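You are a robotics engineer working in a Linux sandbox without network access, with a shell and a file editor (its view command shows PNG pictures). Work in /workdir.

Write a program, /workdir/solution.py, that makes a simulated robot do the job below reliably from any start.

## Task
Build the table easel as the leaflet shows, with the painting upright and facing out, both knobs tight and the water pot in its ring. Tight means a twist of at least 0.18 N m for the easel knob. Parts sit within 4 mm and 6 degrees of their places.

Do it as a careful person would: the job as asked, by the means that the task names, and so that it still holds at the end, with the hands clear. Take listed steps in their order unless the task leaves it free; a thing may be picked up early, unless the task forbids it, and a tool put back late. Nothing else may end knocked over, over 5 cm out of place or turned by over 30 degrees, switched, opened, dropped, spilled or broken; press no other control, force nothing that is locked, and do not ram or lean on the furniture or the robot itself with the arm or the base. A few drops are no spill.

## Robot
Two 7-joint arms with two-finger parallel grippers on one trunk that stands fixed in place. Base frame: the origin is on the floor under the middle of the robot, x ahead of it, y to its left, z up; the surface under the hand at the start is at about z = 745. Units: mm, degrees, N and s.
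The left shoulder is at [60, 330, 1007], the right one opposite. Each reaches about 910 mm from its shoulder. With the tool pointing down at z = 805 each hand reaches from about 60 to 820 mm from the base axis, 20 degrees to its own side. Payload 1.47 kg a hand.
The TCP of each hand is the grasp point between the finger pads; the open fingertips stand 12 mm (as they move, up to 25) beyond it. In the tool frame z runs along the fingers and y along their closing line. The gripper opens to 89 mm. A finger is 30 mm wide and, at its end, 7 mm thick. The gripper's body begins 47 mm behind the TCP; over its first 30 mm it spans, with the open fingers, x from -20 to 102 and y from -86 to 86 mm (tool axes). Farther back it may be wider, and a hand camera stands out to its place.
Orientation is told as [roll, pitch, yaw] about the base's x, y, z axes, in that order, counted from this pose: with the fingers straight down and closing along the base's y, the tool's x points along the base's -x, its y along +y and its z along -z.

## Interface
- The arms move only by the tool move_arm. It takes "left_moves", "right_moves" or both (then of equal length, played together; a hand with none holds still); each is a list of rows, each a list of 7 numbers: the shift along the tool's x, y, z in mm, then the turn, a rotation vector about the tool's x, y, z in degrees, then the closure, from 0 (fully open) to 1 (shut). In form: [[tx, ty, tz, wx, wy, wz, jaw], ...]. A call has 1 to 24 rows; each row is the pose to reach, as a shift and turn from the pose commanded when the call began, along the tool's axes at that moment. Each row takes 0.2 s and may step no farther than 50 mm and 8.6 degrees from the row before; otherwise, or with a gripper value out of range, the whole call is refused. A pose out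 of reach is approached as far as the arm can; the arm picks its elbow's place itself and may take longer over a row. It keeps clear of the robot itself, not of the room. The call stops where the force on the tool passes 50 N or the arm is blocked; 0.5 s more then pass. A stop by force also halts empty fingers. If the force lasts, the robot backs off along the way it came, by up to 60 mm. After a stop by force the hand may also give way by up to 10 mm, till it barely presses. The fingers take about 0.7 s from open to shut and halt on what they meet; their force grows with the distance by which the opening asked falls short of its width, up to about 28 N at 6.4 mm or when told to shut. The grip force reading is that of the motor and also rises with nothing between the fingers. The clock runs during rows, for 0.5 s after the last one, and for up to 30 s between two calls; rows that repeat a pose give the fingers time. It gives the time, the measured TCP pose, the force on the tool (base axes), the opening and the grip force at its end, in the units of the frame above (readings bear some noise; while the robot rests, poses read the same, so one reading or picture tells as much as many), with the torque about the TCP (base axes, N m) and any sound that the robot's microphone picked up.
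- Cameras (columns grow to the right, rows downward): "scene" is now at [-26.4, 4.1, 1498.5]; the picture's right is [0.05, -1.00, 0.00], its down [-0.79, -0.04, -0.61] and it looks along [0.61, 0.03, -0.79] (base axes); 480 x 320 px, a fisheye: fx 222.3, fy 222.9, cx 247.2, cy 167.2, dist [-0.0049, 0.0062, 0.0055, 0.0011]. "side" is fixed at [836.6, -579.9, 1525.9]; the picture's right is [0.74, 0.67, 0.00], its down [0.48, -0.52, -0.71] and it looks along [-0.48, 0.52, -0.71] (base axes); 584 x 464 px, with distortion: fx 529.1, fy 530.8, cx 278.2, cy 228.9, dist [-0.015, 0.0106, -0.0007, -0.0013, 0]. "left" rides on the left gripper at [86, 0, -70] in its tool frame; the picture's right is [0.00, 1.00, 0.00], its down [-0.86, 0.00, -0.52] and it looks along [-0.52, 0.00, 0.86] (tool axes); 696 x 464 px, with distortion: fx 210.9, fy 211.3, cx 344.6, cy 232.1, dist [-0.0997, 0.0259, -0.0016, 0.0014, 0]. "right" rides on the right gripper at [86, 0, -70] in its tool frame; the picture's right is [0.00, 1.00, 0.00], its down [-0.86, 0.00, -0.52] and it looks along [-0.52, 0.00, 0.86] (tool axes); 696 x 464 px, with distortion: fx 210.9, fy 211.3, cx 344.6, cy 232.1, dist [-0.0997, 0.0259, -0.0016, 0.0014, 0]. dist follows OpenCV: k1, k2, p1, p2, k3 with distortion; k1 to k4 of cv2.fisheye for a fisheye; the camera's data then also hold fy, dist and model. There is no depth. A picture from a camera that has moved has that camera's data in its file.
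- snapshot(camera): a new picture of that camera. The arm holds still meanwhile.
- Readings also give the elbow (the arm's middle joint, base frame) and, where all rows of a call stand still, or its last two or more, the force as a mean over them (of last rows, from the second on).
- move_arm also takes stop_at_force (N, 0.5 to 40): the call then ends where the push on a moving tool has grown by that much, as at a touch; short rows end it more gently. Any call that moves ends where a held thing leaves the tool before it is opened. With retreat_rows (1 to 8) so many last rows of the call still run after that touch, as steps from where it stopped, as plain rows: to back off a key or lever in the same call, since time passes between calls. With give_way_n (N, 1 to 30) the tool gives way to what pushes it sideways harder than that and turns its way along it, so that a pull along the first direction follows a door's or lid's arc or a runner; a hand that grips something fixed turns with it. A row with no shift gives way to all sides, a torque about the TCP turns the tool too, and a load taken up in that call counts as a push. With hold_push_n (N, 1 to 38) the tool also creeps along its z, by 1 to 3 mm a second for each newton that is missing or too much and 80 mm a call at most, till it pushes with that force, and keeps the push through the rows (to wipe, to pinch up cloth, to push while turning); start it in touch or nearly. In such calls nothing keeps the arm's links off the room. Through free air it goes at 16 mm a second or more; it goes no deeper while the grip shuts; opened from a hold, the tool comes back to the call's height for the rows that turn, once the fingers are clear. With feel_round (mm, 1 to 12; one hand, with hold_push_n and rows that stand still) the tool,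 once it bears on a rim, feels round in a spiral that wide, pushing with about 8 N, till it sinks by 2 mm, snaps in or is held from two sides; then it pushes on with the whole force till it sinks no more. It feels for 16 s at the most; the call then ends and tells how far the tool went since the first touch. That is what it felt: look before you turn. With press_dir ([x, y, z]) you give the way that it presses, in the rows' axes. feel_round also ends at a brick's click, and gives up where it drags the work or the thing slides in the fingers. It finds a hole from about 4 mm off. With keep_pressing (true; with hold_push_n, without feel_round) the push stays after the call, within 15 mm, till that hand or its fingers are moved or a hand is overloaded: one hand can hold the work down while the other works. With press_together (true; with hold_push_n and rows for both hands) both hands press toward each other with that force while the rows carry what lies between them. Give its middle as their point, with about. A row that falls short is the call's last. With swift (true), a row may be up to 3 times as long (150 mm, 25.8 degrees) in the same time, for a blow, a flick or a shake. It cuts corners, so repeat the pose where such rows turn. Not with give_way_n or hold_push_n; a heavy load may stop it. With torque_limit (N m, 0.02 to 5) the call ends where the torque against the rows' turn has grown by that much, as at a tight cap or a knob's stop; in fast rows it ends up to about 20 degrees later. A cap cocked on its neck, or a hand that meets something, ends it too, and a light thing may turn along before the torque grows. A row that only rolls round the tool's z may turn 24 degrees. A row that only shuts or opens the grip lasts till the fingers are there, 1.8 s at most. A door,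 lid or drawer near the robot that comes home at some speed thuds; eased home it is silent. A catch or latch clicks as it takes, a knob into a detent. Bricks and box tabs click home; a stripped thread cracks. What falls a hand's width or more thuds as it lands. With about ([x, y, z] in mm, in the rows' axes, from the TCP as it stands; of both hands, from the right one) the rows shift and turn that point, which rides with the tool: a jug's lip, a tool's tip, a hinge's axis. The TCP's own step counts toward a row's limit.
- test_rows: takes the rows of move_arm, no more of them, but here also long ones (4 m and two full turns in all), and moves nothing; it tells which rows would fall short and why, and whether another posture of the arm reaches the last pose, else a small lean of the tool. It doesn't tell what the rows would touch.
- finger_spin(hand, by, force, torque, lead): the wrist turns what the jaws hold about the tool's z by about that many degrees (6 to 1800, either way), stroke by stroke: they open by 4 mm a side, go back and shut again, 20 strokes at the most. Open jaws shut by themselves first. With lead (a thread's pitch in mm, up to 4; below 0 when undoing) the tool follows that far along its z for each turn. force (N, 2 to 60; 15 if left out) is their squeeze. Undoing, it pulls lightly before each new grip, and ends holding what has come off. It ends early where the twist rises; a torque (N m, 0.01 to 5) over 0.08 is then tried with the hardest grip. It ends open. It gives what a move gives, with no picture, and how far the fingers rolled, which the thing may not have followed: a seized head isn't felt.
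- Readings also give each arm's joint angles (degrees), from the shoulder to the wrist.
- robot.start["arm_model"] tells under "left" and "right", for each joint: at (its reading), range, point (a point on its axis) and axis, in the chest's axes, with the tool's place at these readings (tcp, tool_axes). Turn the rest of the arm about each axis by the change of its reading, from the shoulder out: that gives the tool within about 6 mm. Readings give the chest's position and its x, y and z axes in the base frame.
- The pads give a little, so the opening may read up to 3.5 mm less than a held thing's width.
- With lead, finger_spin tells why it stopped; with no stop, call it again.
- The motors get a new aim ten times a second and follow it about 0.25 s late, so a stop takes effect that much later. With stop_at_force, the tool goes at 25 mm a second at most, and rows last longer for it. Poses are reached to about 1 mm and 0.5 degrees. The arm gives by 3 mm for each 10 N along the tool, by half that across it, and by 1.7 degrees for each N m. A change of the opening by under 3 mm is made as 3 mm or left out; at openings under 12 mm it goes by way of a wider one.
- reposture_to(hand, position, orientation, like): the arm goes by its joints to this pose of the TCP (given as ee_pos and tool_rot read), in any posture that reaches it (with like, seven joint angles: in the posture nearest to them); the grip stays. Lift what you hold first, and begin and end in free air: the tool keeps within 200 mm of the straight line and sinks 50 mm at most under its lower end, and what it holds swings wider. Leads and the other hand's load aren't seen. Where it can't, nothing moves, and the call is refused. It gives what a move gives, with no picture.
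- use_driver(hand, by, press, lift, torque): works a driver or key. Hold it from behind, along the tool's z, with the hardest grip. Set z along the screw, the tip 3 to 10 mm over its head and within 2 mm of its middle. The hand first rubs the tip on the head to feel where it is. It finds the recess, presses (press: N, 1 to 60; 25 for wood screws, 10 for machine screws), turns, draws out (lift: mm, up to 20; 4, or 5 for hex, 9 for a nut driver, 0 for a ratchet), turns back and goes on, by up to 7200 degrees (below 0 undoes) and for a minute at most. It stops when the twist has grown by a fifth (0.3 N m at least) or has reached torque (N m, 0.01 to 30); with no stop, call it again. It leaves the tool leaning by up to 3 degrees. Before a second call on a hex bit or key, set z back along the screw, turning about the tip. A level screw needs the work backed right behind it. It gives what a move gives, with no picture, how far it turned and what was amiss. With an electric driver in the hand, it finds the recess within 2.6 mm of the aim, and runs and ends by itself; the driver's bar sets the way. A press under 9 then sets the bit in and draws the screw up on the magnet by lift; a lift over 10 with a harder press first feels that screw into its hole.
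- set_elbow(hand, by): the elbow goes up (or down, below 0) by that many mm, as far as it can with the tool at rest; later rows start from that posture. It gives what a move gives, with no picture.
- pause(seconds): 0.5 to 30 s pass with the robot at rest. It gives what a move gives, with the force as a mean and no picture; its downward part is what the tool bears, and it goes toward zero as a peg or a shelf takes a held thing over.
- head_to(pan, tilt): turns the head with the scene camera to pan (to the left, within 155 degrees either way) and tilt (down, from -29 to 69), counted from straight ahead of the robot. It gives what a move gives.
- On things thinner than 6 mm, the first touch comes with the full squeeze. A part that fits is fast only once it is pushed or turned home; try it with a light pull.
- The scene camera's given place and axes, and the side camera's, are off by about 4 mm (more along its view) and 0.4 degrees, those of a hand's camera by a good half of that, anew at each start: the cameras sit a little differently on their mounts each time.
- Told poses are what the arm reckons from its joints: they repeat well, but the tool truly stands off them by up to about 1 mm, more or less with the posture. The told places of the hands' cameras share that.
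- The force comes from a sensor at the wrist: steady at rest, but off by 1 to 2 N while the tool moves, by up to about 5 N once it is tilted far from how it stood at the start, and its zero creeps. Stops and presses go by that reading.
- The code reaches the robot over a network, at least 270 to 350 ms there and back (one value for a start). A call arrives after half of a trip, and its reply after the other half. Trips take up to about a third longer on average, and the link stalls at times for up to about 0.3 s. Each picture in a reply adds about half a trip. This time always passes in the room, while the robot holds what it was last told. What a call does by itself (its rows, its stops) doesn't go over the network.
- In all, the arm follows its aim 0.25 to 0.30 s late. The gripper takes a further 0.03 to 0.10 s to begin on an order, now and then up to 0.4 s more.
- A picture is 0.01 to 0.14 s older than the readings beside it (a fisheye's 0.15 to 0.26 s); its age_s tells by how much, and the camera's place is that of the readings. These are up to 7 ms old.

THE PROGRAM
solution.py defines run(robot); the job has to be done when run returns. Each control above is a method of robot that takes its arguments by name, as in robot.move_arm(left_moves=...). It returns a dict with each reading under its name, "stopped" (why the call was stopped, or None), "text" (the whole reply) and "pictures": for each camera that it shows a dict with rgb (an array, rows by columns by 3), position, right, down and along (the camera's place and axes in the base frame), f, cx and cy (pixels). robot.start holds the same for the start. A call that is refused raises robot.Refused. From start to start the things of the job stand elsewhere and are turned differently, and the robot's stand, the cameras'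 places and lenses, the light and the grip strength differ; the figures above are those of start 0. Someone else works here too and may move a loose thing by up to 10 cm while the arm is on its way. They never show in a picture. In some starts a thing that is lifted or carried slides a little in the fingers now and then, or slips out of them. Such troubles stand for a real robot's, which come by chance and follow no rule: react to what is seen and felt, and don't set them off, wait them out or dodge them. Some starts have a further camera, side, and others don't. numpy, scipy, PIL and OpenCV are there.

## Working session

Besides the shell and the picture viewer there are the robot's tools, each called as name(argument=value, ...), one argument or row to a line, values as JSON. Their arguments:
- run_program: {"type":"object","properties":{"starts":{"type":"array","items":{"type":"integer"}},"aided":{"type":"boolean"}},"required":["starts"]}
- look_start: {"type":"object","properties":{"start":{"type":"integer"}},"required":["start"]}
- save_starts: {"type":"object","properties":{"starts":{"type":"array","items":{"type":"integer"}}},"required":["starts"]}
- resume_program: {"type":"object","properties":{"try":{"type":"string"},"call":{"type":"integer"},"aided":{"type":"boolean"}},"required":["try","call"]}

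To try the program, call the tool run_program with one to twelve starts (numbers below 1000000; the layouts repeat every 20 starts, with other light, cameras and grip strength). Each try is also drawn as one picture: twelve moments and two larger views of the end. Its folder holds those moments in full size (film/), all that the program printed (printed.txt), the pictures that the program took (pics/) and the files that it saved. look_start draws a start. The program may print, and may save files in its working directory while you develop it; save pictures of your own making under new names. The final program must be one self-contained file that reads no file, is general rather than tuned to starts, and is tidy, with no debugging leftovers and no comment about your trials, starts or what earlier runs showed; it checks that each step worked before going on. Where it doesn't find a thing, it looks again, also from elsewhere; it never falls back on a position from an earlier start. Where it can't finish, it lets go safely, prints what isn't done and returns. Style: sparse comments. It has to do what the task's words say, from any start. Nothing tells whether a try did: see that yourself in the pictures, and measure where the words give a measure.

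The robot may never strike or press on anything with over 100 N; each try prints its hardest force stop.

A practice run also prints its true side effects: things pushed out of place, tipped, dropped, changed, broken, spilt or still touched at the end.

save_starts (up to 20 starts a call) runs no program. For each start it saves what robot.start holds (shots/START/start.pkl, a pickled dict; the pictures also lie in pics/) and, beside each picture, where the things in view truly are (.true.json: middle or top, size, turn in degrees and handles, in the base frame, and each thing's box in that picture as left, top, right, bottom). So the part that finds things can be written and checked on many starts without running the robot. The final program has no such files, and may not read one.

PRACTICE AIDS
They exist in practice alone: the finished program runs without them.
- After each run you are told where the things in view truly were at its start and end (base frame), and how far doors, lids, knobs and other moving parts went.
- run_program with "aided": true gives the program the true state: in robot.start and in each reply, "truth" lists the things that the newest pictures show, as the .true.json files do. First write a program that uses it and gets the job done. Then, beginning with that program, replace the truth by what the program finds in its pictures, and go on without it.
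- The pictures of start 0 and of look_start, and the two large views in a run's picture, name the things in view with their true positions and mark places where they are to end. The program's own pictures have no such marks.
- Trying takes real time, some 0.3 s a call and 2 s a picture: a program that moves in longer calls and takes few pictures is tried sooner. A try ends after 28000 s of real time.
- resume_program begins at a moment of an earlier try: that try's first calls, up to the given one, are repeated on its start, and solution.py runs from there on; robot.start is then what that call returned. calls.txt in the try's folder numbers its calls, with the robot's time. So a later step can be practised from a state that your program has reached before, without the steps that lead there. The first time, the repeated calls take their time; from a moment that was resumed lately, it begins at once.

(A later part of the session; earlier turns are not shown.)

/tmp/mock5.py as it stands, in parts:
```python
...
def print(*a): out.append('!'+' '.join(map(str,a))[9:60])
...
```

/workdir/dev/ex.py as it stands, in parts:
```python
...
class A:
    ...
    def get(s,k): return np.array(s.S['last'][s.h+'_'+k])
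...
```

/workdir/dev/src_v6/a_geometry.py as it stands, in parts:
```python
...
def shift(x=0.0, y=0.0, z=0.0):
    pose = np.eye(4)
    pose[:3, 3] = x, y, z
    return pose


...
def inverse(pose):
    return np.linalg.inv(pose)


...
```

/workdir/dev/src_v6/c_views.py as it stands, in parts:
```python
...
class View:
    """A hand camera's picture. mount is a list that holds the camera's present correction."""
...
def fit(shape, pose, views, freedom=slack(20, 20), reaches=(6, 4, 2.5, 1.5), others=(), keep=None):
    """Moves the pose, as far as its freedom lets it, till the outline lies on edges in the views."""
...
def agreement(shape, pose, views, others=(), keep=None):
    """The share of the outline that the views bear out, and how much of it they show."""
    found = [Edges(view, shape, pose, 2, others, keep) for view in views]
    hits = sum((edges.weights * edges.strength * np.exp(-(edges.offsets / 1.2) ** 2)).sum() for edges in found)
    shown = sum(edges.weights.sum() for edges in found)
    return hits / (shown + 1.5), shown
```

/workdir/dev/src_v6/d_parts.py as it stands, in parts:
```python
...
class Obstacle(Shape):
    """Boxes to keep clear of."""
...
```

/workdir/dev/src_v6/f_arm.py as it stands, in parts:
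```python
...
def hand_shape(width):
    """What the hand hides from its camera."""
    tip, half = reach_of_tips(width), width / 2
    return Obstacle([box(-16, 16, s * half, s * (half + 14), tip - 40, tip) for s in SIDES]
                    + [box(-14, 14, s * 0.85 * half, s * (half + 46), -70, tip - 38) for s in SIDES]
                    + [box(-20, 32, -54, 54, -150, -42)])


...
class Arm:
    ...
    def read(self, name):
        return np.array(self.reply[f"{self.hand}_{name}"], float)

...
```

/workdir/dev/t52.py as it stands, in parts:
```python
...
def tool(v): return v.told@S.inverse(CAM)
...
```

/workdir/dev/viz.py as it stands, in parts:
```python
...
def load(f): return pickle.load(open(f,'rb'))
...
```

```bash
cd /workdir; ls /tmp/rp_*.pkl; cat dev/dv.py | head -30; cat > dev/t55.py <<'E'
import pickle,glob,time,sys
from t50 import S,np,cv2
KINDS={k.name:k for k in vars(S).values() if isinstance(k,S.Kind)}
def un(k): return KINDS[k] if isinstance(k,str) else S.Obstacle(k)
def mk(v):
    p=dict(v['pic']); p['rgb']=cv2.imdecode(p['png'],1); w=S.View(p,[v['mount']]); w.blockers=[(un(k),q,m) for k,q,m in v['blockers']]; return w
for f in sorted(glob.glob('/tmp/rp_*.pkl')):
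    for o in pickle.load(open(f,'rb')):
        if o['t']!='take': continue
        kind=KINDS[o['kind']]
        if kind.radius<S.SMALL or kind is S.UPRIGHT: continue
        v=mk(o['view']); tool=o['tool']; others=[(un(k),p) for k,p in o['others'] if not isinstance(k,str) or k in KINDS]+[(S.hand_shape(o['width']),tool)]
        v.blockers=[]
        def trial(start):
            pose=S.fit(kind,start,[v],S.SLIDING,(5,3,1.5),others); c=S.agreement(kind,pose,[v],others)[0]
            rest=[S.agreement(kind,S.fit(kind,start@S.shift(x),[v],S.SLIDING,(5,3,1.5),others),[v],others)[0] for x in XS]
            return c,max(rest),XS[int(np.argmax(rest))]
        XS=[-60,-50,-40,-30,-20,-10,10,20,30,40,50,60]
        t0=time.time(); a=trial(tool@o['hold']); t1=time.time()-t0
        print(o['r'],kind.name,'merit %.2f'%o.get('merit',0),'true: %.2f %.2f %d'%a,'| moved:',*['%.2f %.2f;'%trial(tool@o['hold']@S.shift(m))[:2] for m in (-45,-25,-15,15,25,45)],'%.2fs'%t1,flush=True)
E
timeout 500 python3 dev/t55.py
```

```text
/tmp/rp_22_61.pkl
/tmp/rp_22_65.pkl
/tmp/rp_22_72.pkl
/tmp/rp_22_73.pkl
/tmp/rp_22_74.pkl
/tmp/rp_22_75.pkl
/tmp/rp_32_120.pkl
/tmp/rp_32_200.pkl
/tmp/rp_32_201.pkl
/tmp/rp_32_203.pkl
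/tmp/rp_32_205.pkl
/tmp/rp_32_207.pkl
/tmp/rp_32_221.pkl
/tmp/rp_37_302.pkl
import glob,sys,pickle,time
sys.path.insert(0,'/workdir/dev')
from viz import load,save,grid,rect,loadpic
for _f in sorted(glob.glob('/workdir/dev/src/*.py')): exec(compile(open(_f).read(),_f,'exec'))
np.set_printoptions(suppress=True,linewidth=200,precision=2)
def draw(view,items,s=3,pad=25,found=True,others=(),gamma=1):
    px=np.concatenate([view.project(apply(p,sh.points)) for sh,p in items])
    lo=np.maximum(px.min(0)-pad,0).astype(int); hi=np.minimum(px.max(0)+pad,view.rgb.shape[1::-1]).astype(int)
    if (hi-lo<5).any(): return np.zeros((10,10,3),np.uint8)
    if s>20: s=s/max(hi-lo)
    im=cv2.resize(view.rgb[lo[1]:hi[1],lo[0]:hi[0]],None,fx=s,fy=s,interpolation=cv2.INTER_CUBIC)
    im=(255*(im/255.)**gamma).astype(np.uint8)
    f=lambda q: tuple(np.round(((q-lo+.5)*s-.5)*16).astype(int))
    for sh,p in items:
        e=Edges(view,sh,p,2.5,others)
        for q,m,st in zip(view.project(apply(p,e.points)),e.found,e.strength):
            if found and st>.3: cv2.line(im,f(q),f(m),(255,0,0),1,cv2.LINE_AA,4)
            cv2.circle(im,f(q),12,(0,255,0) if st>.3 else (0,120,255),-1,cv2.LINE_AA,4)
    return im
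def lines(shape,vp,reach=3,minw=6):
    """per model edge: least-squares offset from (view,pose) pairs"""
    G={}
    for v,P in vp:
        e=Edges(v,shape,P,reach); miss,w,g=e.misses(P); g=g@P[:3,:3]
        for p,m,gg,st,wt in zip(e.points,miss,g,e.strength,e.weights):
            i=np.argmin(length(shape.points-p))
            if length(shape.points[i]-p)>1e-6: continue
            t=shape.tangents[i]; ax=np.argmax(abs(t))
            if abs(t[ax])<.99999: continue
            G.setdefault((ax,*[round(float(p[k]),1) if k!=ax else None for k in range(3)]),[]).append((*gg,m,st*wt))
22_61 ledge merit 0.00 true: 0.66 0.43 60 | moved: 0.46 0.52; 0.41 0.52; 0.44 0.52; 0.44 0.52; 0.42 0.52; 0.39 0.52; 0.35s
22_61 painting merit 0.00 true: 0.72 0.68 -10 | moved: 0.52 0.75; 0.60 0.75; 0.65 0.75; 0.39 0.75; 0.35 0.75; 0.14 0.75; 0.21s
22_61 clamp bar merit 0.00 true: 0.76 0.52 -10 | moved: 0.34 0.57; 0.41 0.57; 0.50 0.57; 0.44 0.57; 0.36 0.57; 0.42 0.57; 0.29s
22_61 head rail merit 0.00 true: 0.81 0.52 10 | moved: 0.35 0.61; 0.42 0.61; 0.49 0.61; 0.49 0.61; 0.48 0.61; 0.35 0.61; 0.20s
22_65 ledge merit 0.00 true: 0.65 0.48 -10 | moved: 0.44 0.52; 0.42 0.52; 0.48 0.52; 0.44 0.52; 0.42 0.52; 0.42 0.52; 0.35s
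22_65 painting merit 0.00 true: 0.67 0.64 -10 | moved: 0.48 0.60; 0.54 0.60; 0.60 0.58; 0.46 0.60; 0.33 0.60; 0.15 0.60; 0.21s
22_65 clamp bar merit 0.00 true: 0.70 0.45 -10 | moved: 0.34 0.50; 0.35 0.50; 0.44 0.50; 0.40 0.50; 0.41 0.50; 0.42 0.50; 0.25s
22_65 head rail merit 0.00 true: 0.81 0.53 10 | moved: 0.33 0.62; 0.39 0.62; 0.41 0.62; 0.43 0.62; 0.41 0.62; 0.35 0.62; 0.23s
22_72 ledge merit 0.00 true: 0.66 0.47 10 | moved: 0.46 0.55; 0.42 0.55; 0.45 0.55; 0.44 0.55; 0.42 0.55; 0.39 0.55; 0.32s
22_72 painting merit 0.00 true: 0.69 0.67 -10 | moved: 0.54 0.71; 0.58 0.71; 0.63 0.71; 0.46 0.71; 0.33 0.71; 0.09 0.71; 0.21s
22_72 clamp bar merit 0.00 true: 0.74 0.49 -10 | moved: 0.33 0.53; 0.35 0.53; 0.44 0.53; 0.41 0.53; 0.35 0.53; 0.38 0.53; 0.31s
22_72 head rail merit 0.00 true: 0.66 0.42 10 | moved: 0.24 0.42; 0.33 0.42; 0.34 0.42; 0.40 0.42; 0.31 0.42; 0.26 0.42; 0.22s
22_73 ledge merit 0.00 true: 0.62 0.47 -10 | moved: 0.40 0.51; 0.41 0.51; 0.42 0.51; 0.41 0.51; 0.41 0.51; 0.41 0.51; 0.36s
22_73 painting merit 0.00 true: 0.63 0.63 -10 | moved: 0.44 0.63; 0.57 0.63; 0.58 0.63; 0.38 0.63; 0.22 0.63; 0.13 0.63; 0.22s
22_73 clamp bar merit 0.00 true: 0.70 0.47 -10 | moved: 0.28 0.49; 0.36 0.49; 0.41 0.49; 0.40 0.49; 0.37 0.49; 0.39 0.49; 0.30s
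22_73 head rail merit 0.00 true: 0.66 0.45 10 | moved: 0.24 0.42; 0.32 0.42; 0.34 0.42; 0.39 0.42; 0.31 0.42; 0.15 0.42; 0.25s
22_74 ledge merit 0.00 true: 0.71 0.51 10 | moved: 0.47 0.59; 0.44 0.59; 0.47 0.59; 0.46 0.59; 0.46 0.59; 0.43 0.59; 0.35s
22_74 ledge merit 0.00 true: 0.65 0.49 10 | moved: 0.46 0.56; 0.42 0.56; 0.44 0.56; 0.44 0.56; 0.43 0.56; 0.40 0.56; 0.35s
22_74 ledge merit 0.00 true: 0.71 0.53 -10 | moved: 0.45 0.57; 0.45 0.57; 0.49 0.57; 0.49 0.57; 0.47 0.57; 0.49 0.57; 0.34s
22_74 painting merit 0.00 true: 0.70 0.55 -20 | moved: 0.42 0.71; 0.55 0.71; 0.57 0.71; 0.37 0.71; 0.34 0.71; 0.13 0.71; 0.21s
22_74 clamp bar merit 0.00 true: 0.72 0.50 -10 | moved: 0.30 0.52; 0.37 0.52; 0.44 0.52; 0.43 0.52; 0.36 0.52; 0.36 0.52; 0.31s
22_74 head rail merit 0.00 true: 0.58 0.62 10 | moved: 0.31 0.78; 0.39 0.78; 0.40 0.78; 0.50 0.78; 0.41 0.78; 0.38 0.78; 0.19s
22_74 head rail merit 0.00 true: 0.82 0.53 10 | moved: 0.39 0.66; 0.49 0.66; 0.47 0.66; 0.46 0.66; 0.47 0.66; 0.36 0.66; 0.22s
22_75 ledge merit 0.00 true: 0.66 0.50 -10 | moved: 0.41 0.54; 0.44 0.54; 0.44 0.54; 0.44 0.54; 0.41 0.54; 0.43 0.54; 0.36s
22_75 painting merit 0.00 true: 0.35 0.39 20 | moved: 0.11 0.42; 0.27 0.42; 0.19 0.42; 0.42 0.32; 0.30 0.42; 0.27 0.42; 0.18s
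22_75 clamp bar merit 0.00 true: 0.69 0.48 10 | moved: 0.39 0.47; 0.38 0.47; 0.42 0.47; 0.42 0.47; 0.36 0.47; 0.32 0.47; 0.24s
22_75 head rail merit 0.00 true: 0.75 0.47 10 | moved: 0.31 0.50; 0.36 0.50; 0.41 0.50; 0.45 0.50; 0.45 0.50; 0.35 0.50; 0.22s
32_120 ledge merit 0.66 true: 0.61 0.45 -10 | moved: 0.41 0.51; 0.40 0.51; 0.39 0.51; 0.43 0.51; 0.37 0.51; 0.37 0.51; 0.35s
32_120 painting merit 0.40 true: 0.65 0.62 -10 | moved: 0.47 0.57; 0.51 0.57; 0.57 0.57; 0.46 0.57; 0.49 0.57; 0.28 0.57; 0.16s
32_120 clamp bar merit 0.65 true: 0.38 0.34 -60 | moved: 0.28 0.36; 0.31 0.36; 0.20 0.36; 0.26 0.36; 0.26 0.36; 0.23 0.36; 0.34s
32_120 clamp bar merit 0.79 true: 0.73 0.52 10 | moved: 0.27 0.61; 0.37 0.61; 0.40 0.61; 0.50 0.61; 0.41 0.61; 0.31 0.61; 0.32s
32_120 head rail merit 0.62 true: 0.60 0.35 20 | moved: 0.22 0.41; 0.26 0.41; 0.31 0.41; 0.32 0.41; 0.35 0.41; 0.29 0.41; 0.21s
32_200 ledge merit 0.74 true: 0.70 0.53 -10 | moved: 0.49 0.56; 0.48 0.56; 0.47 0.56; 0.47 0.56; 0.45 0.56; 0.44 0.56; 0.35s
32_200 painting merit 0.35 true: 0.38 0.43 -20 | moved: 0.34 0.39; 0.34 0.39; 0.39 0.37; 0.27 0.39; 0.18 0.39; 0.11 0.39; 0.22s
32_200 clamp bar merit 0.64 true: 0.56 0.38 -60 | moved: 0.28 0.45; 0.31 0.45; 0.33 0.45; 0.32 0.45; 0.37 0.45; 0.27 0.45; 0.30s
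32_200 head rail merit 0.71 true: 0.67 0.45 10 | moved: 0.26 0.49; 0.36 0.49; 0.41 0.49; 0.43 0.49; 0.44 0.49; 0.34 0.49; 0.24s
32_201 ledge merit 0.75 true: 0.63 0.47 10 | moved: 0.44 0.53; 0.44 0.53; 0.43 0.53; 0.43 0.53; 0.41 0.53; 0.41 0.53; 0.34s
32_201 painting merit 0.38 true: 0.65 0.63 -10 | moved: 0.47 0.65; 0.53 0.65; 0.58 0.65; 0.37 0.65; 0.31 0.65; 0.13 0.65; 0.20s
32_201 clamp bar merit 0.73 true: 0.62 0.45 -10 | moved: 0.31 0.43; 0.34 0.43; 0.41 0.43; 0.35 0.43; 0.31 0.43; 0.31 0.43; 0.31s
32_201 head rail merit 0.66 true: 0.70 0.48 -10 | moved: 0.26 0.49; 0.35 0.49; 0.42 0.49; 0.46 0.49; 0.47 0.49; 0.41 0.49; 0.25s
32_203 ledge merit 0.64 true: 0.66 0.50 -10 | moved: 0.40 0.56; 0.45 0.56; 0.45 0.56; 0.44 0.56; 0.41 0.56; 0.42 0.56; 0.32s
32_203 ledge merit 0.66 true: 0.67 0.53 10 | moved: 0.42 0.59; 0.43 0.59; 0.47 0.59; 0.47 0.59; 0.42 0.59; 0.44 0.59; 0.34s
32_203 painting merit 0.44 true: 0.76 0.65 -10 | moved: 0.45 0.76; 0.55 0.76; 0.62 0.76; 0.27 0.76; 0.30 0.76; 0.11 0.76; 0.20s
32_203 clamp bar merit 0.83 true: 0.78 0.53 -10 | moved: 0.36 0.61; 0.39 0.61; 0.45 0.61; 0.43 0.61; 0.39 0.61; 0.44 0.61; 0.29s
32_203 head rail merit 0.59 true: 0.64 0.40 10 | moved: 0.24 0.45; 0.34 0.45; 0.36 0.45; 0.40 0.45; 0.41 0.45; 0.33 0.45; 0.21s
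32_205 ledge merit 0.63 true: 0.69 0.59 -10 | moved: 0.49 0.55; 0.46 0.55; 0.51 0.55; 0.45 0.55; 0.45 0.55; 0.43 0.55; 0.35s
32_205 painting merit 0.38 true: 0.76 0.55 -20 | moved: 0.43 0.75; 0.58 0.75; 0.44 0.75; 0.38 0.75; 0.27 0.75; 0.15 0.75; 0.23s
32_205 clamp bar merit 0.79 true: 0.72 0.49 -10 | moved: 0.33 0.48; 0.38 0.48; 0.46 0.48; 0.43 0.48; 0.39 0.48; 0.43 0.48; 0.33s
32_205 head rail merit 0.57 true: 0.81 0.53 10 | moved: 0.33 0.62; 0.40 0.62; 0.40 0.62; 0.44 0.62; 0.43 0.62; 0.38 0.62; 0.23s
32_207 ledge merit 0.79 true: 0.70 0.53 -10 | moved: 0.50 0.59; 0.48 0.59; 0.50 0.59; 0.46 0.59; 0.45 0.59; 0.41 0.59; 0.33s
32_207 painting merit 0.53 true: 0.49 0.45 20 | moved: 0.09 0.48; 0.21 0.48; 0.27 0.48; 0.44 0.48; 0.36 0.48; 0.36 0.48; 0.21s
32_207 clamp bar merit 0.81 true: 0.73 0.48 -10 | moved: 0.36 0.53; 0.38 0.53; 0.42 0.53; 0.40 0.53; 0.37 0.53; 0.33 0.53; 0.30s
32_207 head rail merit 0.71 true: 0.72 0.46 -10 | moved: 0.28 0.45; 0.34 0.45; 0.38 0.45; 0.41 0.45; 0.41 0.45; 0.36 0.45; 0.25s
32_221 ledge merit 0.69 true: 0.58 0.43 10 | moved: 0.43 0.46; 0.40 0.46; 0.42 0.46; 0.39 0.46; 0.36 0.46; 0.35 0.46; 0.36s
32_221 painting merit 0.43 true: 0.77 0.66 -10 | moved: 0.50 0.75; 0.59 0.75; 0.61 0.75; 0.41 0.75; 0.39 0.75; 0.13 0.75; 0.16s
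32_221 clamp bar merit 0.84 true: 0.76 0.53 -10 | moved: 0.35 0.51; 0.37 0.51; 0.46 0.51; 0.38 0.51; 0.36 0.51; 0.40 0.51; 0.27s
32_221 head rail merit 0.59 true: 0.65 0.41 20 | moved: 0.22 0.45; 0.30 0.45; 0.35 0.45; 0.40 0.45; 0.40 0.45; 0.38 0.45; 0.21s
37_302 ledge merit 0.73 true: 0.74 0.56 -10 | moved: 0.46 0.62; 0.48 0.62; 0.50 0.62; 0.49 0.62; 0.51 0.62; 0.50 0.62; 0.34s
37_302 painting merit 0.42 true: 0.33 0.32 10 | moved: 0.12 0.34; 0.22 0.34; 0.21 0.34; 0.32 0.34; 0.29 0.34; 0.27 0.34; 0.23s
37_302 clamp bar merit 0.79 true: 0.68 0.48 10 | moved: 0.37 0.47; 0.36 0.47; 0.40 0.47; 0.46 0.47; 0.39 0.47; 0.32 0.47; 0.34s
37_302 head rail merit 0.69 true: 0.78 0.51 10 | moved: 0.30 0.57; 0.38 0.57; 0.46 0.57; 0.51 0.57; 0.50 0.57; 0.42 0.57; 0.17s
```

```bash
cd /workdir; cat > dev/t56.py <<'E'
exec(open('/workdir/dev/t55.py').read().split('for f in sorted')[0])
R={}
for f in sorted(glob.glob('/tmp/rp_*.pkl')):
    for o in pickle.load(open(f,'rb')):
        if o['t']!='take': continue
        kind=KINDS[o['kind']]
        if kind.radius<S.SMALL or kind is S.UPRIGHT: continue
        v=mk(o['view']); tool=o['tool']; others=[(un(k),p) for k,p in o['others'] if not isinstance(k,str) or k in KINDS]+[(S.hand_shape(o['width']),tool)]
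        v.blockers=[]
        def trial(start):
            pose=S.fit(kind,start,[v],S.SLIDING,(5,3,1.5),others); c=S.agreement(kind,pose,[v],others)[0]
            poses=[start@S.shift(s*x) for s in (-1,1) for x in range(8,100,3)]
            best=max(poses,key=lambda p:S.agreement(kind,p,[v],others)[0])
            best=S.fit(kind,best,[v],S.SLIDING,(5,3,1.5),others)
            return c,S.agreement(kind,best,[v],others)[0],(S.inverse(start)@best)[0,3]
        t0=time.time(); a=trial(tool@o['hold']); t1=time.time()-t0
        mv=[trial(tool@o['hold']@S.shift(m)) for m in (-44,-24.5,-13,15.5,30.5,60)]
        print(o['r'],kind.name[:6],'true %.2f r%.2f %d'%(a[0],a[1]/a[0],a[2]),'|',*['%.2f'%(m[1]/m[0]) for m in mv],'%.2fs'%t1,flush=True)
E
timeout 550 python3 dev/t56.py | sort -k2,2 -s
```

```text
22_61 clamp  true 0.76 r0.66 -8 | 2.40 1.87 1.46 1.74 1.74 2.72 0.31s
22_65 clamp  true 0.70 r0.72 -9 | 2.08 1.98 1.59 1.65 1.65 2.12 0.32s
22_72 clamp  true 0.74 r0.66 -9 | 2.32 2.13 1.69 1.88 1.83 2.75 0.29s
22_73 clamp  true 0.70 r0.68 -7 | 2.53 1.91 1.64 1.75 1.73 2.50 0.31s
22_74 clamp  true 0.72 r0.70 -11 | 2.45 1.92 1.45 1.66 1.83 2.37 0.28s
22_75 clamp  true 0.69 r0.71 10 | 1.75 1.84 1.76 1.62 2.04 2.02 0.31s
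32_120 clamp  true 0.38 r0.70 23 | 0.98 0.75 0.65 1.00 0.97 0.94 0.29s
32_120 clamp  true 0.73 r0.85 7 | 2.47 2.04 1.76 1.47 1.65 2.75 0.29s
32_200 clamp  true 0.56 r0.67 95 | 2.06 1.78 1.69 1.68 1.69 2.01 0.29s
32_201 clamp  true 0.62 r0.74 -8 | 2.13 1.84 1.54 1.72 1.77 2.62 0.34s
32_203 clamp  true 0.78 r0.67 -8 | 2.20 2.02 1.73 1.79 1.78 2.19 0.30s
32_205 clamp  true 0.72 r0.62 95 | 2.29 1.89 1.46 1.65 1.71 2.07 0.28s
32_207 clamp  true 0.73 r0.29 91 | 2.01 1.46 1.74 0.54 0.57 1.11 0.24s
32_221 clamp  true 0.76 r0.70 -8 | 2.30 2.02 1.71 1.86 1.73 2.19 0.30s
37_302 clamp  true 0.68 r0.57 -95 | 1.87 1.12 1.02 0.68 2.02 1.79 0.27s
22_61 head r true 0.81 r0.68 -7 | 2.32 1.94 1.69 1.68 1.76 2.63 0.18s
22_65 head r true 0.81 r0.45 73 | 2.57 2.07 2.05 1.11 1.28 1.43 0.22s
22_72 head r true 0.66 r0.64 11 | 2.62 1.96 1.92 1.63 2.45 3.87 0.22s
22_73 head r true 0.66 r0.64 -7 | 2.56 2.07 1.84 1.67 2.66 22.10 0.23s
22_74 head r true 0.58 r0.72 76 | 2.66 2.00 1.94 1.56 1.13 1.29 0.22s
22_74 head r true 0.82 r0.73 4 | 2.16 1.68 1.79 1.72 1.89 2.81 0.22s
22_75 head r true 0.75 r0.45 93 | 1.87 1.62 1.90 1.01 1.06 2.24 0.23s
32_120 head r true 0.60 r0.37 49 | 2.91 2.21 1.88 1.81 1.80 3.14 0.21s
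32_200 head r true 0.67 r0.60 19 | 2.49 1.94 1.71 1.59 1.80 2.83 0.20s
32_201 head r true 0.70 r0.68 -8 | 2.65 2.00 1.57 1.54 1.62 1.32 0.21s
32_203 head r true 0.64 r0.65 23 | 2.55 1.88 1.81 0.87 0.87 2.45 0.22s
32_205 head r true 0.81 r0.66 6 | 2.39 2.02 1.99 1.86 1.97 2.12 0.23s
32_207 head r true 0.72 r0.44 92 | 2.68 2.10 1.87 1.40 1.36 1.78 0.22s
32_221 head r true 0.65 r0.64 20 | 3.01 2.20 1.76 1.25 1.29 2.04 0.20s
37_302 head r true 0.78 r0.68 -7 | 2.45 2.00 1.68 1.56 1.60 1.91 0.23s
22_61 ledge true 0.66 r0.57 -95 | 1.42 1.09 1.09 0.83 1.14 1.53 0.33s
22_65 ledge true 0.65 r0.85 -7 | 1.49 1.35 1.36 1.27 1.32 1.24 0.27s
22_72 ledge true 0.66 r0.70 -44 | 1.43 1.56 1.47 1.52 1.65 1.69 0.32s
22_73 ledge true 0.62 r0.84 7 | 1.57 1.28 1.27 1.28 1.36 1.60 0.35s
22_74 ledge true 0.71 r0.76 -7 | 1.51 1.60 1.26 1.51 1.62 1.29 0.38s
22_74 ledge true 0.65 r0.77 -7 | 1.42 1.52 1.48 1.49 1.61 1.56 0.33s
22_74 ledge true 0.71 r0.76 -7 | 1.55 1.57 1.46 1.45 1.57 1.60 0.34s
22_75 ledge true 0.66 r0.77 -8 | 1.56 1.29 1.49 1.33 1.39 1.70 0.32s
32_120 ledge true 0.61 r0.61 43 | 1.62 0.93 1.49 1.30 1.44 2.15 0.30s
32_200 ledge true 0.70 r0.78 -8 | 1.43 1.38 1.45 1.49 1.63 2.01 0.32s
32_201 ledge true 0.63 r0.85 -6 | 1.43 1.24 1.17 1.28 1.41 1.30 0.28s
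32_203 ledge true 0.66 r0.50 92 | 1.61 0.94 0.71 0.76 0.84 1.05 0.30s
32_203 ledge true 0.67 r0.56 92 | 0.94 0.73 1.43 0.83 0.88 0.95 0.34s
32_205 ledge true 0.69 r0.84 -7 | 1.42 1.34 1.37 1.31 1.31 1.35 0.34s
32_207 ledge true 0.70 r0.55 -86 | 1.40 0.67 0.71 1.10 1.17 1.57 0.32s
32_221 ledge true 0.58 r0.74 -43 | 1.35 1.44 1.39 1.49 1.63 1.66 0.31s
37_302 ledge true 0.74 r0.87 7 | 1.56 1.32 1.28 1.28 1.34 1.55 0.31s
22_61 painti true 0.72 r0.17 46 | 1.41 1.12 1.13 1.87 2.54 24.84 0.19s
22_65 painti true 0.67 r0.20 46 | 1.36 1.22 1.08 1.46 2.44 25.25 0.22s
22_72 painti true 0.69 r0.98 -8 | 1.32 1.18 1.07 1.47 2.59 23.23 0.19s
22_73 painti true 0.63 r0.70 20 | 1.40 1.11 1.03 1.75 2.49 24.76 0.18s
22_74 painti true 0.70 r0.18 52 | 1.59 1.28 1.18 1.93 2.56 18.55 0.20s
22_75 painti true 0.35 r0.87 16 | 2.75 1.00 1.29 1.02 0.86 1.39 0.19s
32_120 painti true 0.65 r0.43 46 | 0.58 0.52 0.51 0.62 0.69 0.93 0.19s
32_200 painti true 0.38 r1.03 -11 | 1.24 1.18 1.08 1.49 2.26 22.87 0.20s
32_201 painti true 0.65 r0.57 22 | 1.30 1.17 1.04 1.68 2.84 26.44 0.21s
32_203 painti true 0.76 r0.81 -14 | 1.54 1.33 1.18 1.85 2.60 21.95 0.21s
32_205 painti true 0.76 r0.60 -23 | 1.72 1.28 1.20 1.98 2.74 24.96 0.21s
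32_207 painti true 0.49 r0.92 14 | 3.87 2.60 1.95 1.24 1.65 1.39 0.16s
32_221 painti true 0.77 r0.83 -13 | 1.51 1.19 1.21 1.82 2.71 14.48 0.23s
37_302 painti true 0.33 r1.16 22 | 2.33 1.57 1.69 1.19 1.21 1.11 0.19s
```

```bash
cd /workdir/dev; cat ed.py; cat mk.sh; grep -ln "draw_plumb\|def take(" src/*; cat trace.py
```

```text
def ed(f,*pairs):
    f='/workdir/dev/'+(f if '.' in f else __import__('glob').glob(f'/workdir/dev/src/{f}_*.py')[0][13:]); s=open(f).read()
    for a,b in zip(pairs[::2],pairs[1::2]):
        if isinstance(a,tuple):
            i=s.index(a[0]); j=s.index(a[1],i+1) if a[1] else len(s); s=s[:i]+b+s[j:]
        else:
            assert s.count(a)==1,(s.count(a),a); s=s.replace(a,b)
    open(f,'w').write(s)
#!/bin/bash
# mk.sh            -> final;   mk.sh 'STOP=3' -> with harness and extra line(s)
cd /workdir/dev; if [ -n "$1" ]; then (cat src/*.py trace.py; echo "$1") > ../solution.py; else cat src/*.py > ../solution.py; fi; python3 -m py_compile ../solution.py
src/f_arm.py
src/i_steps.py


# ======== dev harness
import pickle, time, os, traceback, builtins
np.set_printoptions(suppress=True, linewidth=220, precision=1)
_T0 = time.time(); _LOG = None; _N = [0, 0.0]
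def L(*a):
    global _LOG
    if _LOG is None: _LOG = open(globals().get('LOGFILE', 'log.txt'), 'w')
    builtins.print(f'[{_N[0]} {_N[1]:.0f}s]', *a, file=_LOG, flush=True)
def print(*a):
    L('!!', *a); builtins.print(_N[0], str(a[0]).replace('Held up: ', '')[:110])
def P(T): return '%s y%.1f t%.1f' % (T[:3, 3], yaw_of(T), tilt_of(T))
def D(a, b):
    d = inverse(a) @ b; return '%s%s' % (d[:3, 3], turn_vector(d))
NAMES = {'base': 'base', 'upright': 'upright', 'riser': 'block', 'ledge': 'ledge', 'painting': 'painting', 'clamp bar': 'bar', 'head rail': 'rail', 'knob': 'knob', 'water pot': 'pot', 'board': 'board'}
_TRUTH = []
def TR(t):
    c = [u for u in _TRUTH if u['name'].endswith(NAMES[t.kind.name])]
    if not c: return ''
    u = min(c, key=lambda u: length(t.middle - u['centre']))
    return 'TRUE d%s y%s t%s' % (t.middle - u['centre'], u['yaw'], u['tilt'])
def TH(t): return '%s %s y%.1f t%.1f m%.2f %s' % (t.kind.name, t.middle, yaw_of(t.pose), tilt_of(t.pose), t.merit, TR(t))
class Spy:
    def __init__(s, robot):
        s.r, s.start, s.Refused = robot, robot.start, robot.Refused
        s.f = open(globals().get('TAPE', 'tape.pkl'), 'wb'); s.keep('start', {}, robot.start)
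    def keep(s, name, kw, r):
        q = dict(r); q['pictures'] = {k: {**p, 'rgb': cv2.imencode('.png', p['rgb'])[1]} for k, p in (r.get('pictures') or {}).items() if k in HANDS}
        pickle.dump((name, kw, q), s.f); s.f.flush()
    def __getattr__(s, name):
        def call(**kw):
            _N[0] += 1
            if _N[1] > globals().get('MAXT', 1500) or time.time() - _T0 > globals().get('MAXR', 3000): builtins.print('GUARD'); raise KeyboardInterrupt
            r = getattr(s.r, name)(**kw); _N[1] = r.get('t', _N[1]); s.keep(name, kw, r)
            if r.get('truth') and name == 'snapshot': _TRUTH[:] = r['truth']
            if name not in ('snapshot', 'test_rows'):
                h = kw.get('hand') or ('left' if 'left_moves' in kw else 'right'); rows = kw.get(h + '_moves', ())
                st = r['stopped'] or ''
                L('  ', h[0], name[:4], len(rows), {k[:6]: v for k, v in kw.items() if 'moves' not in k} or '', np.array(r[h + '_ee_pos']), np.array(r[h + '_tool_rot']), 'F', np.array(r[h + '_wrist_force']), 'Mz', r[h + '_moment'][2], 'w', r[h + '_width'], 'J', np.array(r[h + '_joint angles'][4:]).astype(int), 'TOUCH' if 'as much as was asked' in st else st[:200])
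            return r
        return call
def spy(cls, name, before=None, after=None):
    f = getattr(cls, name)
    def g(*a, **k):
        b = before(*a, **k) if before else None
        try: r = f(*a, **k)
        except Mishap:
            if name == 'locate': after(None, b, *a, **k)
            raise
        if after: after(r, b, *a, **k)
        return r
    setattr(cls, name, g)
def _look(v, b, arm, view, hand):
    L('HELD', 'SLID ' + D(b, arm.hold) if b is not arm.hold else '', '%.2f/%.2f' % (agreement(arm.load.kind, view.pose @ arm.sighting, [view], hand)[0], arm.clearness), TR(arm.load))
spy(Arm, 'follow_load', lambda arm, *a: arm.hold, _look)
spy(Bench, 'take_stock', None, lambda r, b, s, chart, kinds, **k: [L('STOCK', TH(t)) for kind in kinds for t in s.loose(kind)])
def _acc(s, part, step):
    e = inverse(s.base.pose @ step.seat) @ part.pose; L('ACCEPT?', apply(e, part.kind.middle) - part.kind.middle, 't%.1f' % tilt_of(e), 'merits %.2f %.2f' % _PM[0], TR(part))
_PM = [(0, 0)]
def polish(t, *a, _f=polish):
    r = _f(t, *a); _PM[0] = (t.merit, r.merit); return r
spy(Builder, 'accept', _acc)
spy(Bench, 'calibrate', None, lambda r, b, s, arm: L('CALIB', arm.hand, D(np.eye(4), arm.mount[0]), TH(s.base)))
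spy(Bench, 'locate', lambda s, arm, t, *a: t.middle, lambda r, b, s, arm, t, *a: L('LOCATE', t.middle - b, TH(t)))
spy(Bench, 'check_base', lambda s, *a: s.base.pose, lambda r, b, s, views: L('BASE', r, D(b, s.base.pose), '%.2f %d' % agreement(BASE, s.base.pose, views, outlines(s.standing(s.base))), TR(s.base)))
spy(Bench, 'check_studs', None, lambda r, b, s, views: L('STUDS', *[apply(u.seat, [0, 0, 237.5])[:2] for u in s.built_in(UPRIGHT)], *['%.2f %d' % agreement(STUD, u.pose, views, outlines(s.standing(u))) for u in s.built_in(UPRIGHT)]))
spy(Handler, 'plan', None, lambda r, b, s, t, step: L('PLAN %.1f' % r[0], r[1].hand, 'g%.1f' % r[2].cost, lean_and_yaw(t.pose @ r[3] @ r[2].pose), r[4]))
KINDS = {k: v for k, v in globals().items() if isinstance(v, Kind)}
class _Pk(pickle.Pickler):
    def persistent_id(s, o):
        if isinstance(o, Spy): return 'robot'
        if isinstance(o, Kind): return ([k for k, v in KINDS.items() if v is o] + ['BASE'])[0]
        if isinstance(o, View): return 'none'
        if isinstance(o, type) and o in (Arm, Thing, Obstacle, Step): return o.__name__
_STEP = [0]
def _do(s, step):
    L('=== STEP', _STEP[0], step.kind.name, step.seat[:3, 3], 'cpu %.0f' % time.process_time())
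    with open(f'state{_STEP[0]}.pkl', 'wb') as f: _Pk(f).dump((s.__dict__, _N[0]))
    _STEP[0] += 1
    if _STEP[0] > globals().get('STOP', 99): raise KeyboardInterrupt
def persist(action, *a, _f=persist):
    if a:
        s, step = action.__self__, a[0]
        if any(distance(p.seat, step.seat) < 8 for p in s.built_in(step.kind)): return
        _do(s, step)
    elif 'RESUME' in globals(): return
    _f(action, *a)
    if a: L('DONE', *[TH(t) for t in s.built_in(step.kind)])
_RNG = []; _DROPPED = set()
def _drive(s, arm, goal, _f=Bench.drive):
    if not _RNG: _RNG.append(np.random.default_rng(int(abs(arm.robot.start['left_ee_pos'][0]) * 10) + globals().get('SEED', 0)))
    if arm.load and id(arm.load) not in _DROPPED and 'DROP' in globals():
        _DROPPED.add(id(arm.load))
        if _RNG[0].random() < DROP.get(arm.load.kind, 0):
            poses = s.route(arm, goal); arm.play(poses[:max(1, int(len(poses) * _RNG[0].uniform(0.15, 1)))])
            L('DROP', arm.load.kind.name, apply(arm.pose @ arm.hold, arm.load.kind.middle))
            jaw = 1 - (arm.read('width') + 5) / OPEN
            arm.call(arm.robot.move_arm, **{arm.hand + '_moves': [[0, 0, 0, 0, 0, 0, jaw]] * 4}); arm.play([arm.aim])
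    return _f(s, arm, goal)
Bench.drive = _drive
def restore(robot, f):
    class U(pickle.Unpickler):
        def persistent_load(s, k): return robot if k == 'robot' else None if k == 'none' else globals()[k]
    b = Builder.__new__(Builder); d, _N[0] = U(open(f, 'rb')).load(); b.__dict__.update(d); return b
_run = run
def run(robot):
    robot = Spy(robot); cv2.setNumThreads(1)
    try:
        if 'RESUME' in globals():
            b = restore(robot, f'/workdir/runs/{RESUME[0]}/state{RESUME[1]}.pkl'); _STEP[0] = RESUME[1]
            for a in b.arms:
                a.reply = robot.start
                if distance(a.aim, a.pose) > 3: a.aim = a.pose
            if 'FIX' in globals(): FIX(b)
            Builder.__init__ = lambda s, robot: s.__dict__.update(b.__dict__)
        _run(robot)
    except KeyboardInterrupt: pass
    except Exception as e:
        L(traceback.format_exc()); builtins.print('EXC', repr(e)[:150])
    L('END cpu %.0f' % time.process_time(), __import__('resource').getrusage(0).ru_maxrss // 1000, 'MB'); builtins.print('steps', _STEP[0])
spy(Builder, 'draw_plumb', lambda s, arm, k, st: apply(inverse(s.base.pose @ st.seat), k.middle), lambda r, b, *a: L('PLUMB', r, b))
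_MOVED = set()
def _deliver(s, arm, step, _f=Builder.deliver):
    k = _STEP[0] - 1
    if 'MOVE' in globals() and k not in _MOVED:
        _MOVED.add(k); g = np.random.default_rng(int(abs(arm.robot.start['left_ee_pos'][0]) * 10) * 20 + k)
        if g.random() < MOVE.get(k, 0):
            a, d = g.uniform(0, 7), g.uniform(15, 45 if step.over_studs else 22)
            s.move_base(shift(d * np.cos(a), d * np.sin(a)) @ s.base.pose @ turn(EZ, g.uniform(-12, 12))); print('SHIFTED step %d by %.0f' % (k, d))
    return _f(s, arm, step)
Builder.deliver = _deliver
spy(Bench, 'trace_base', None, lambda r, b, s, views: L('TRACED', TH(s.base)))
```

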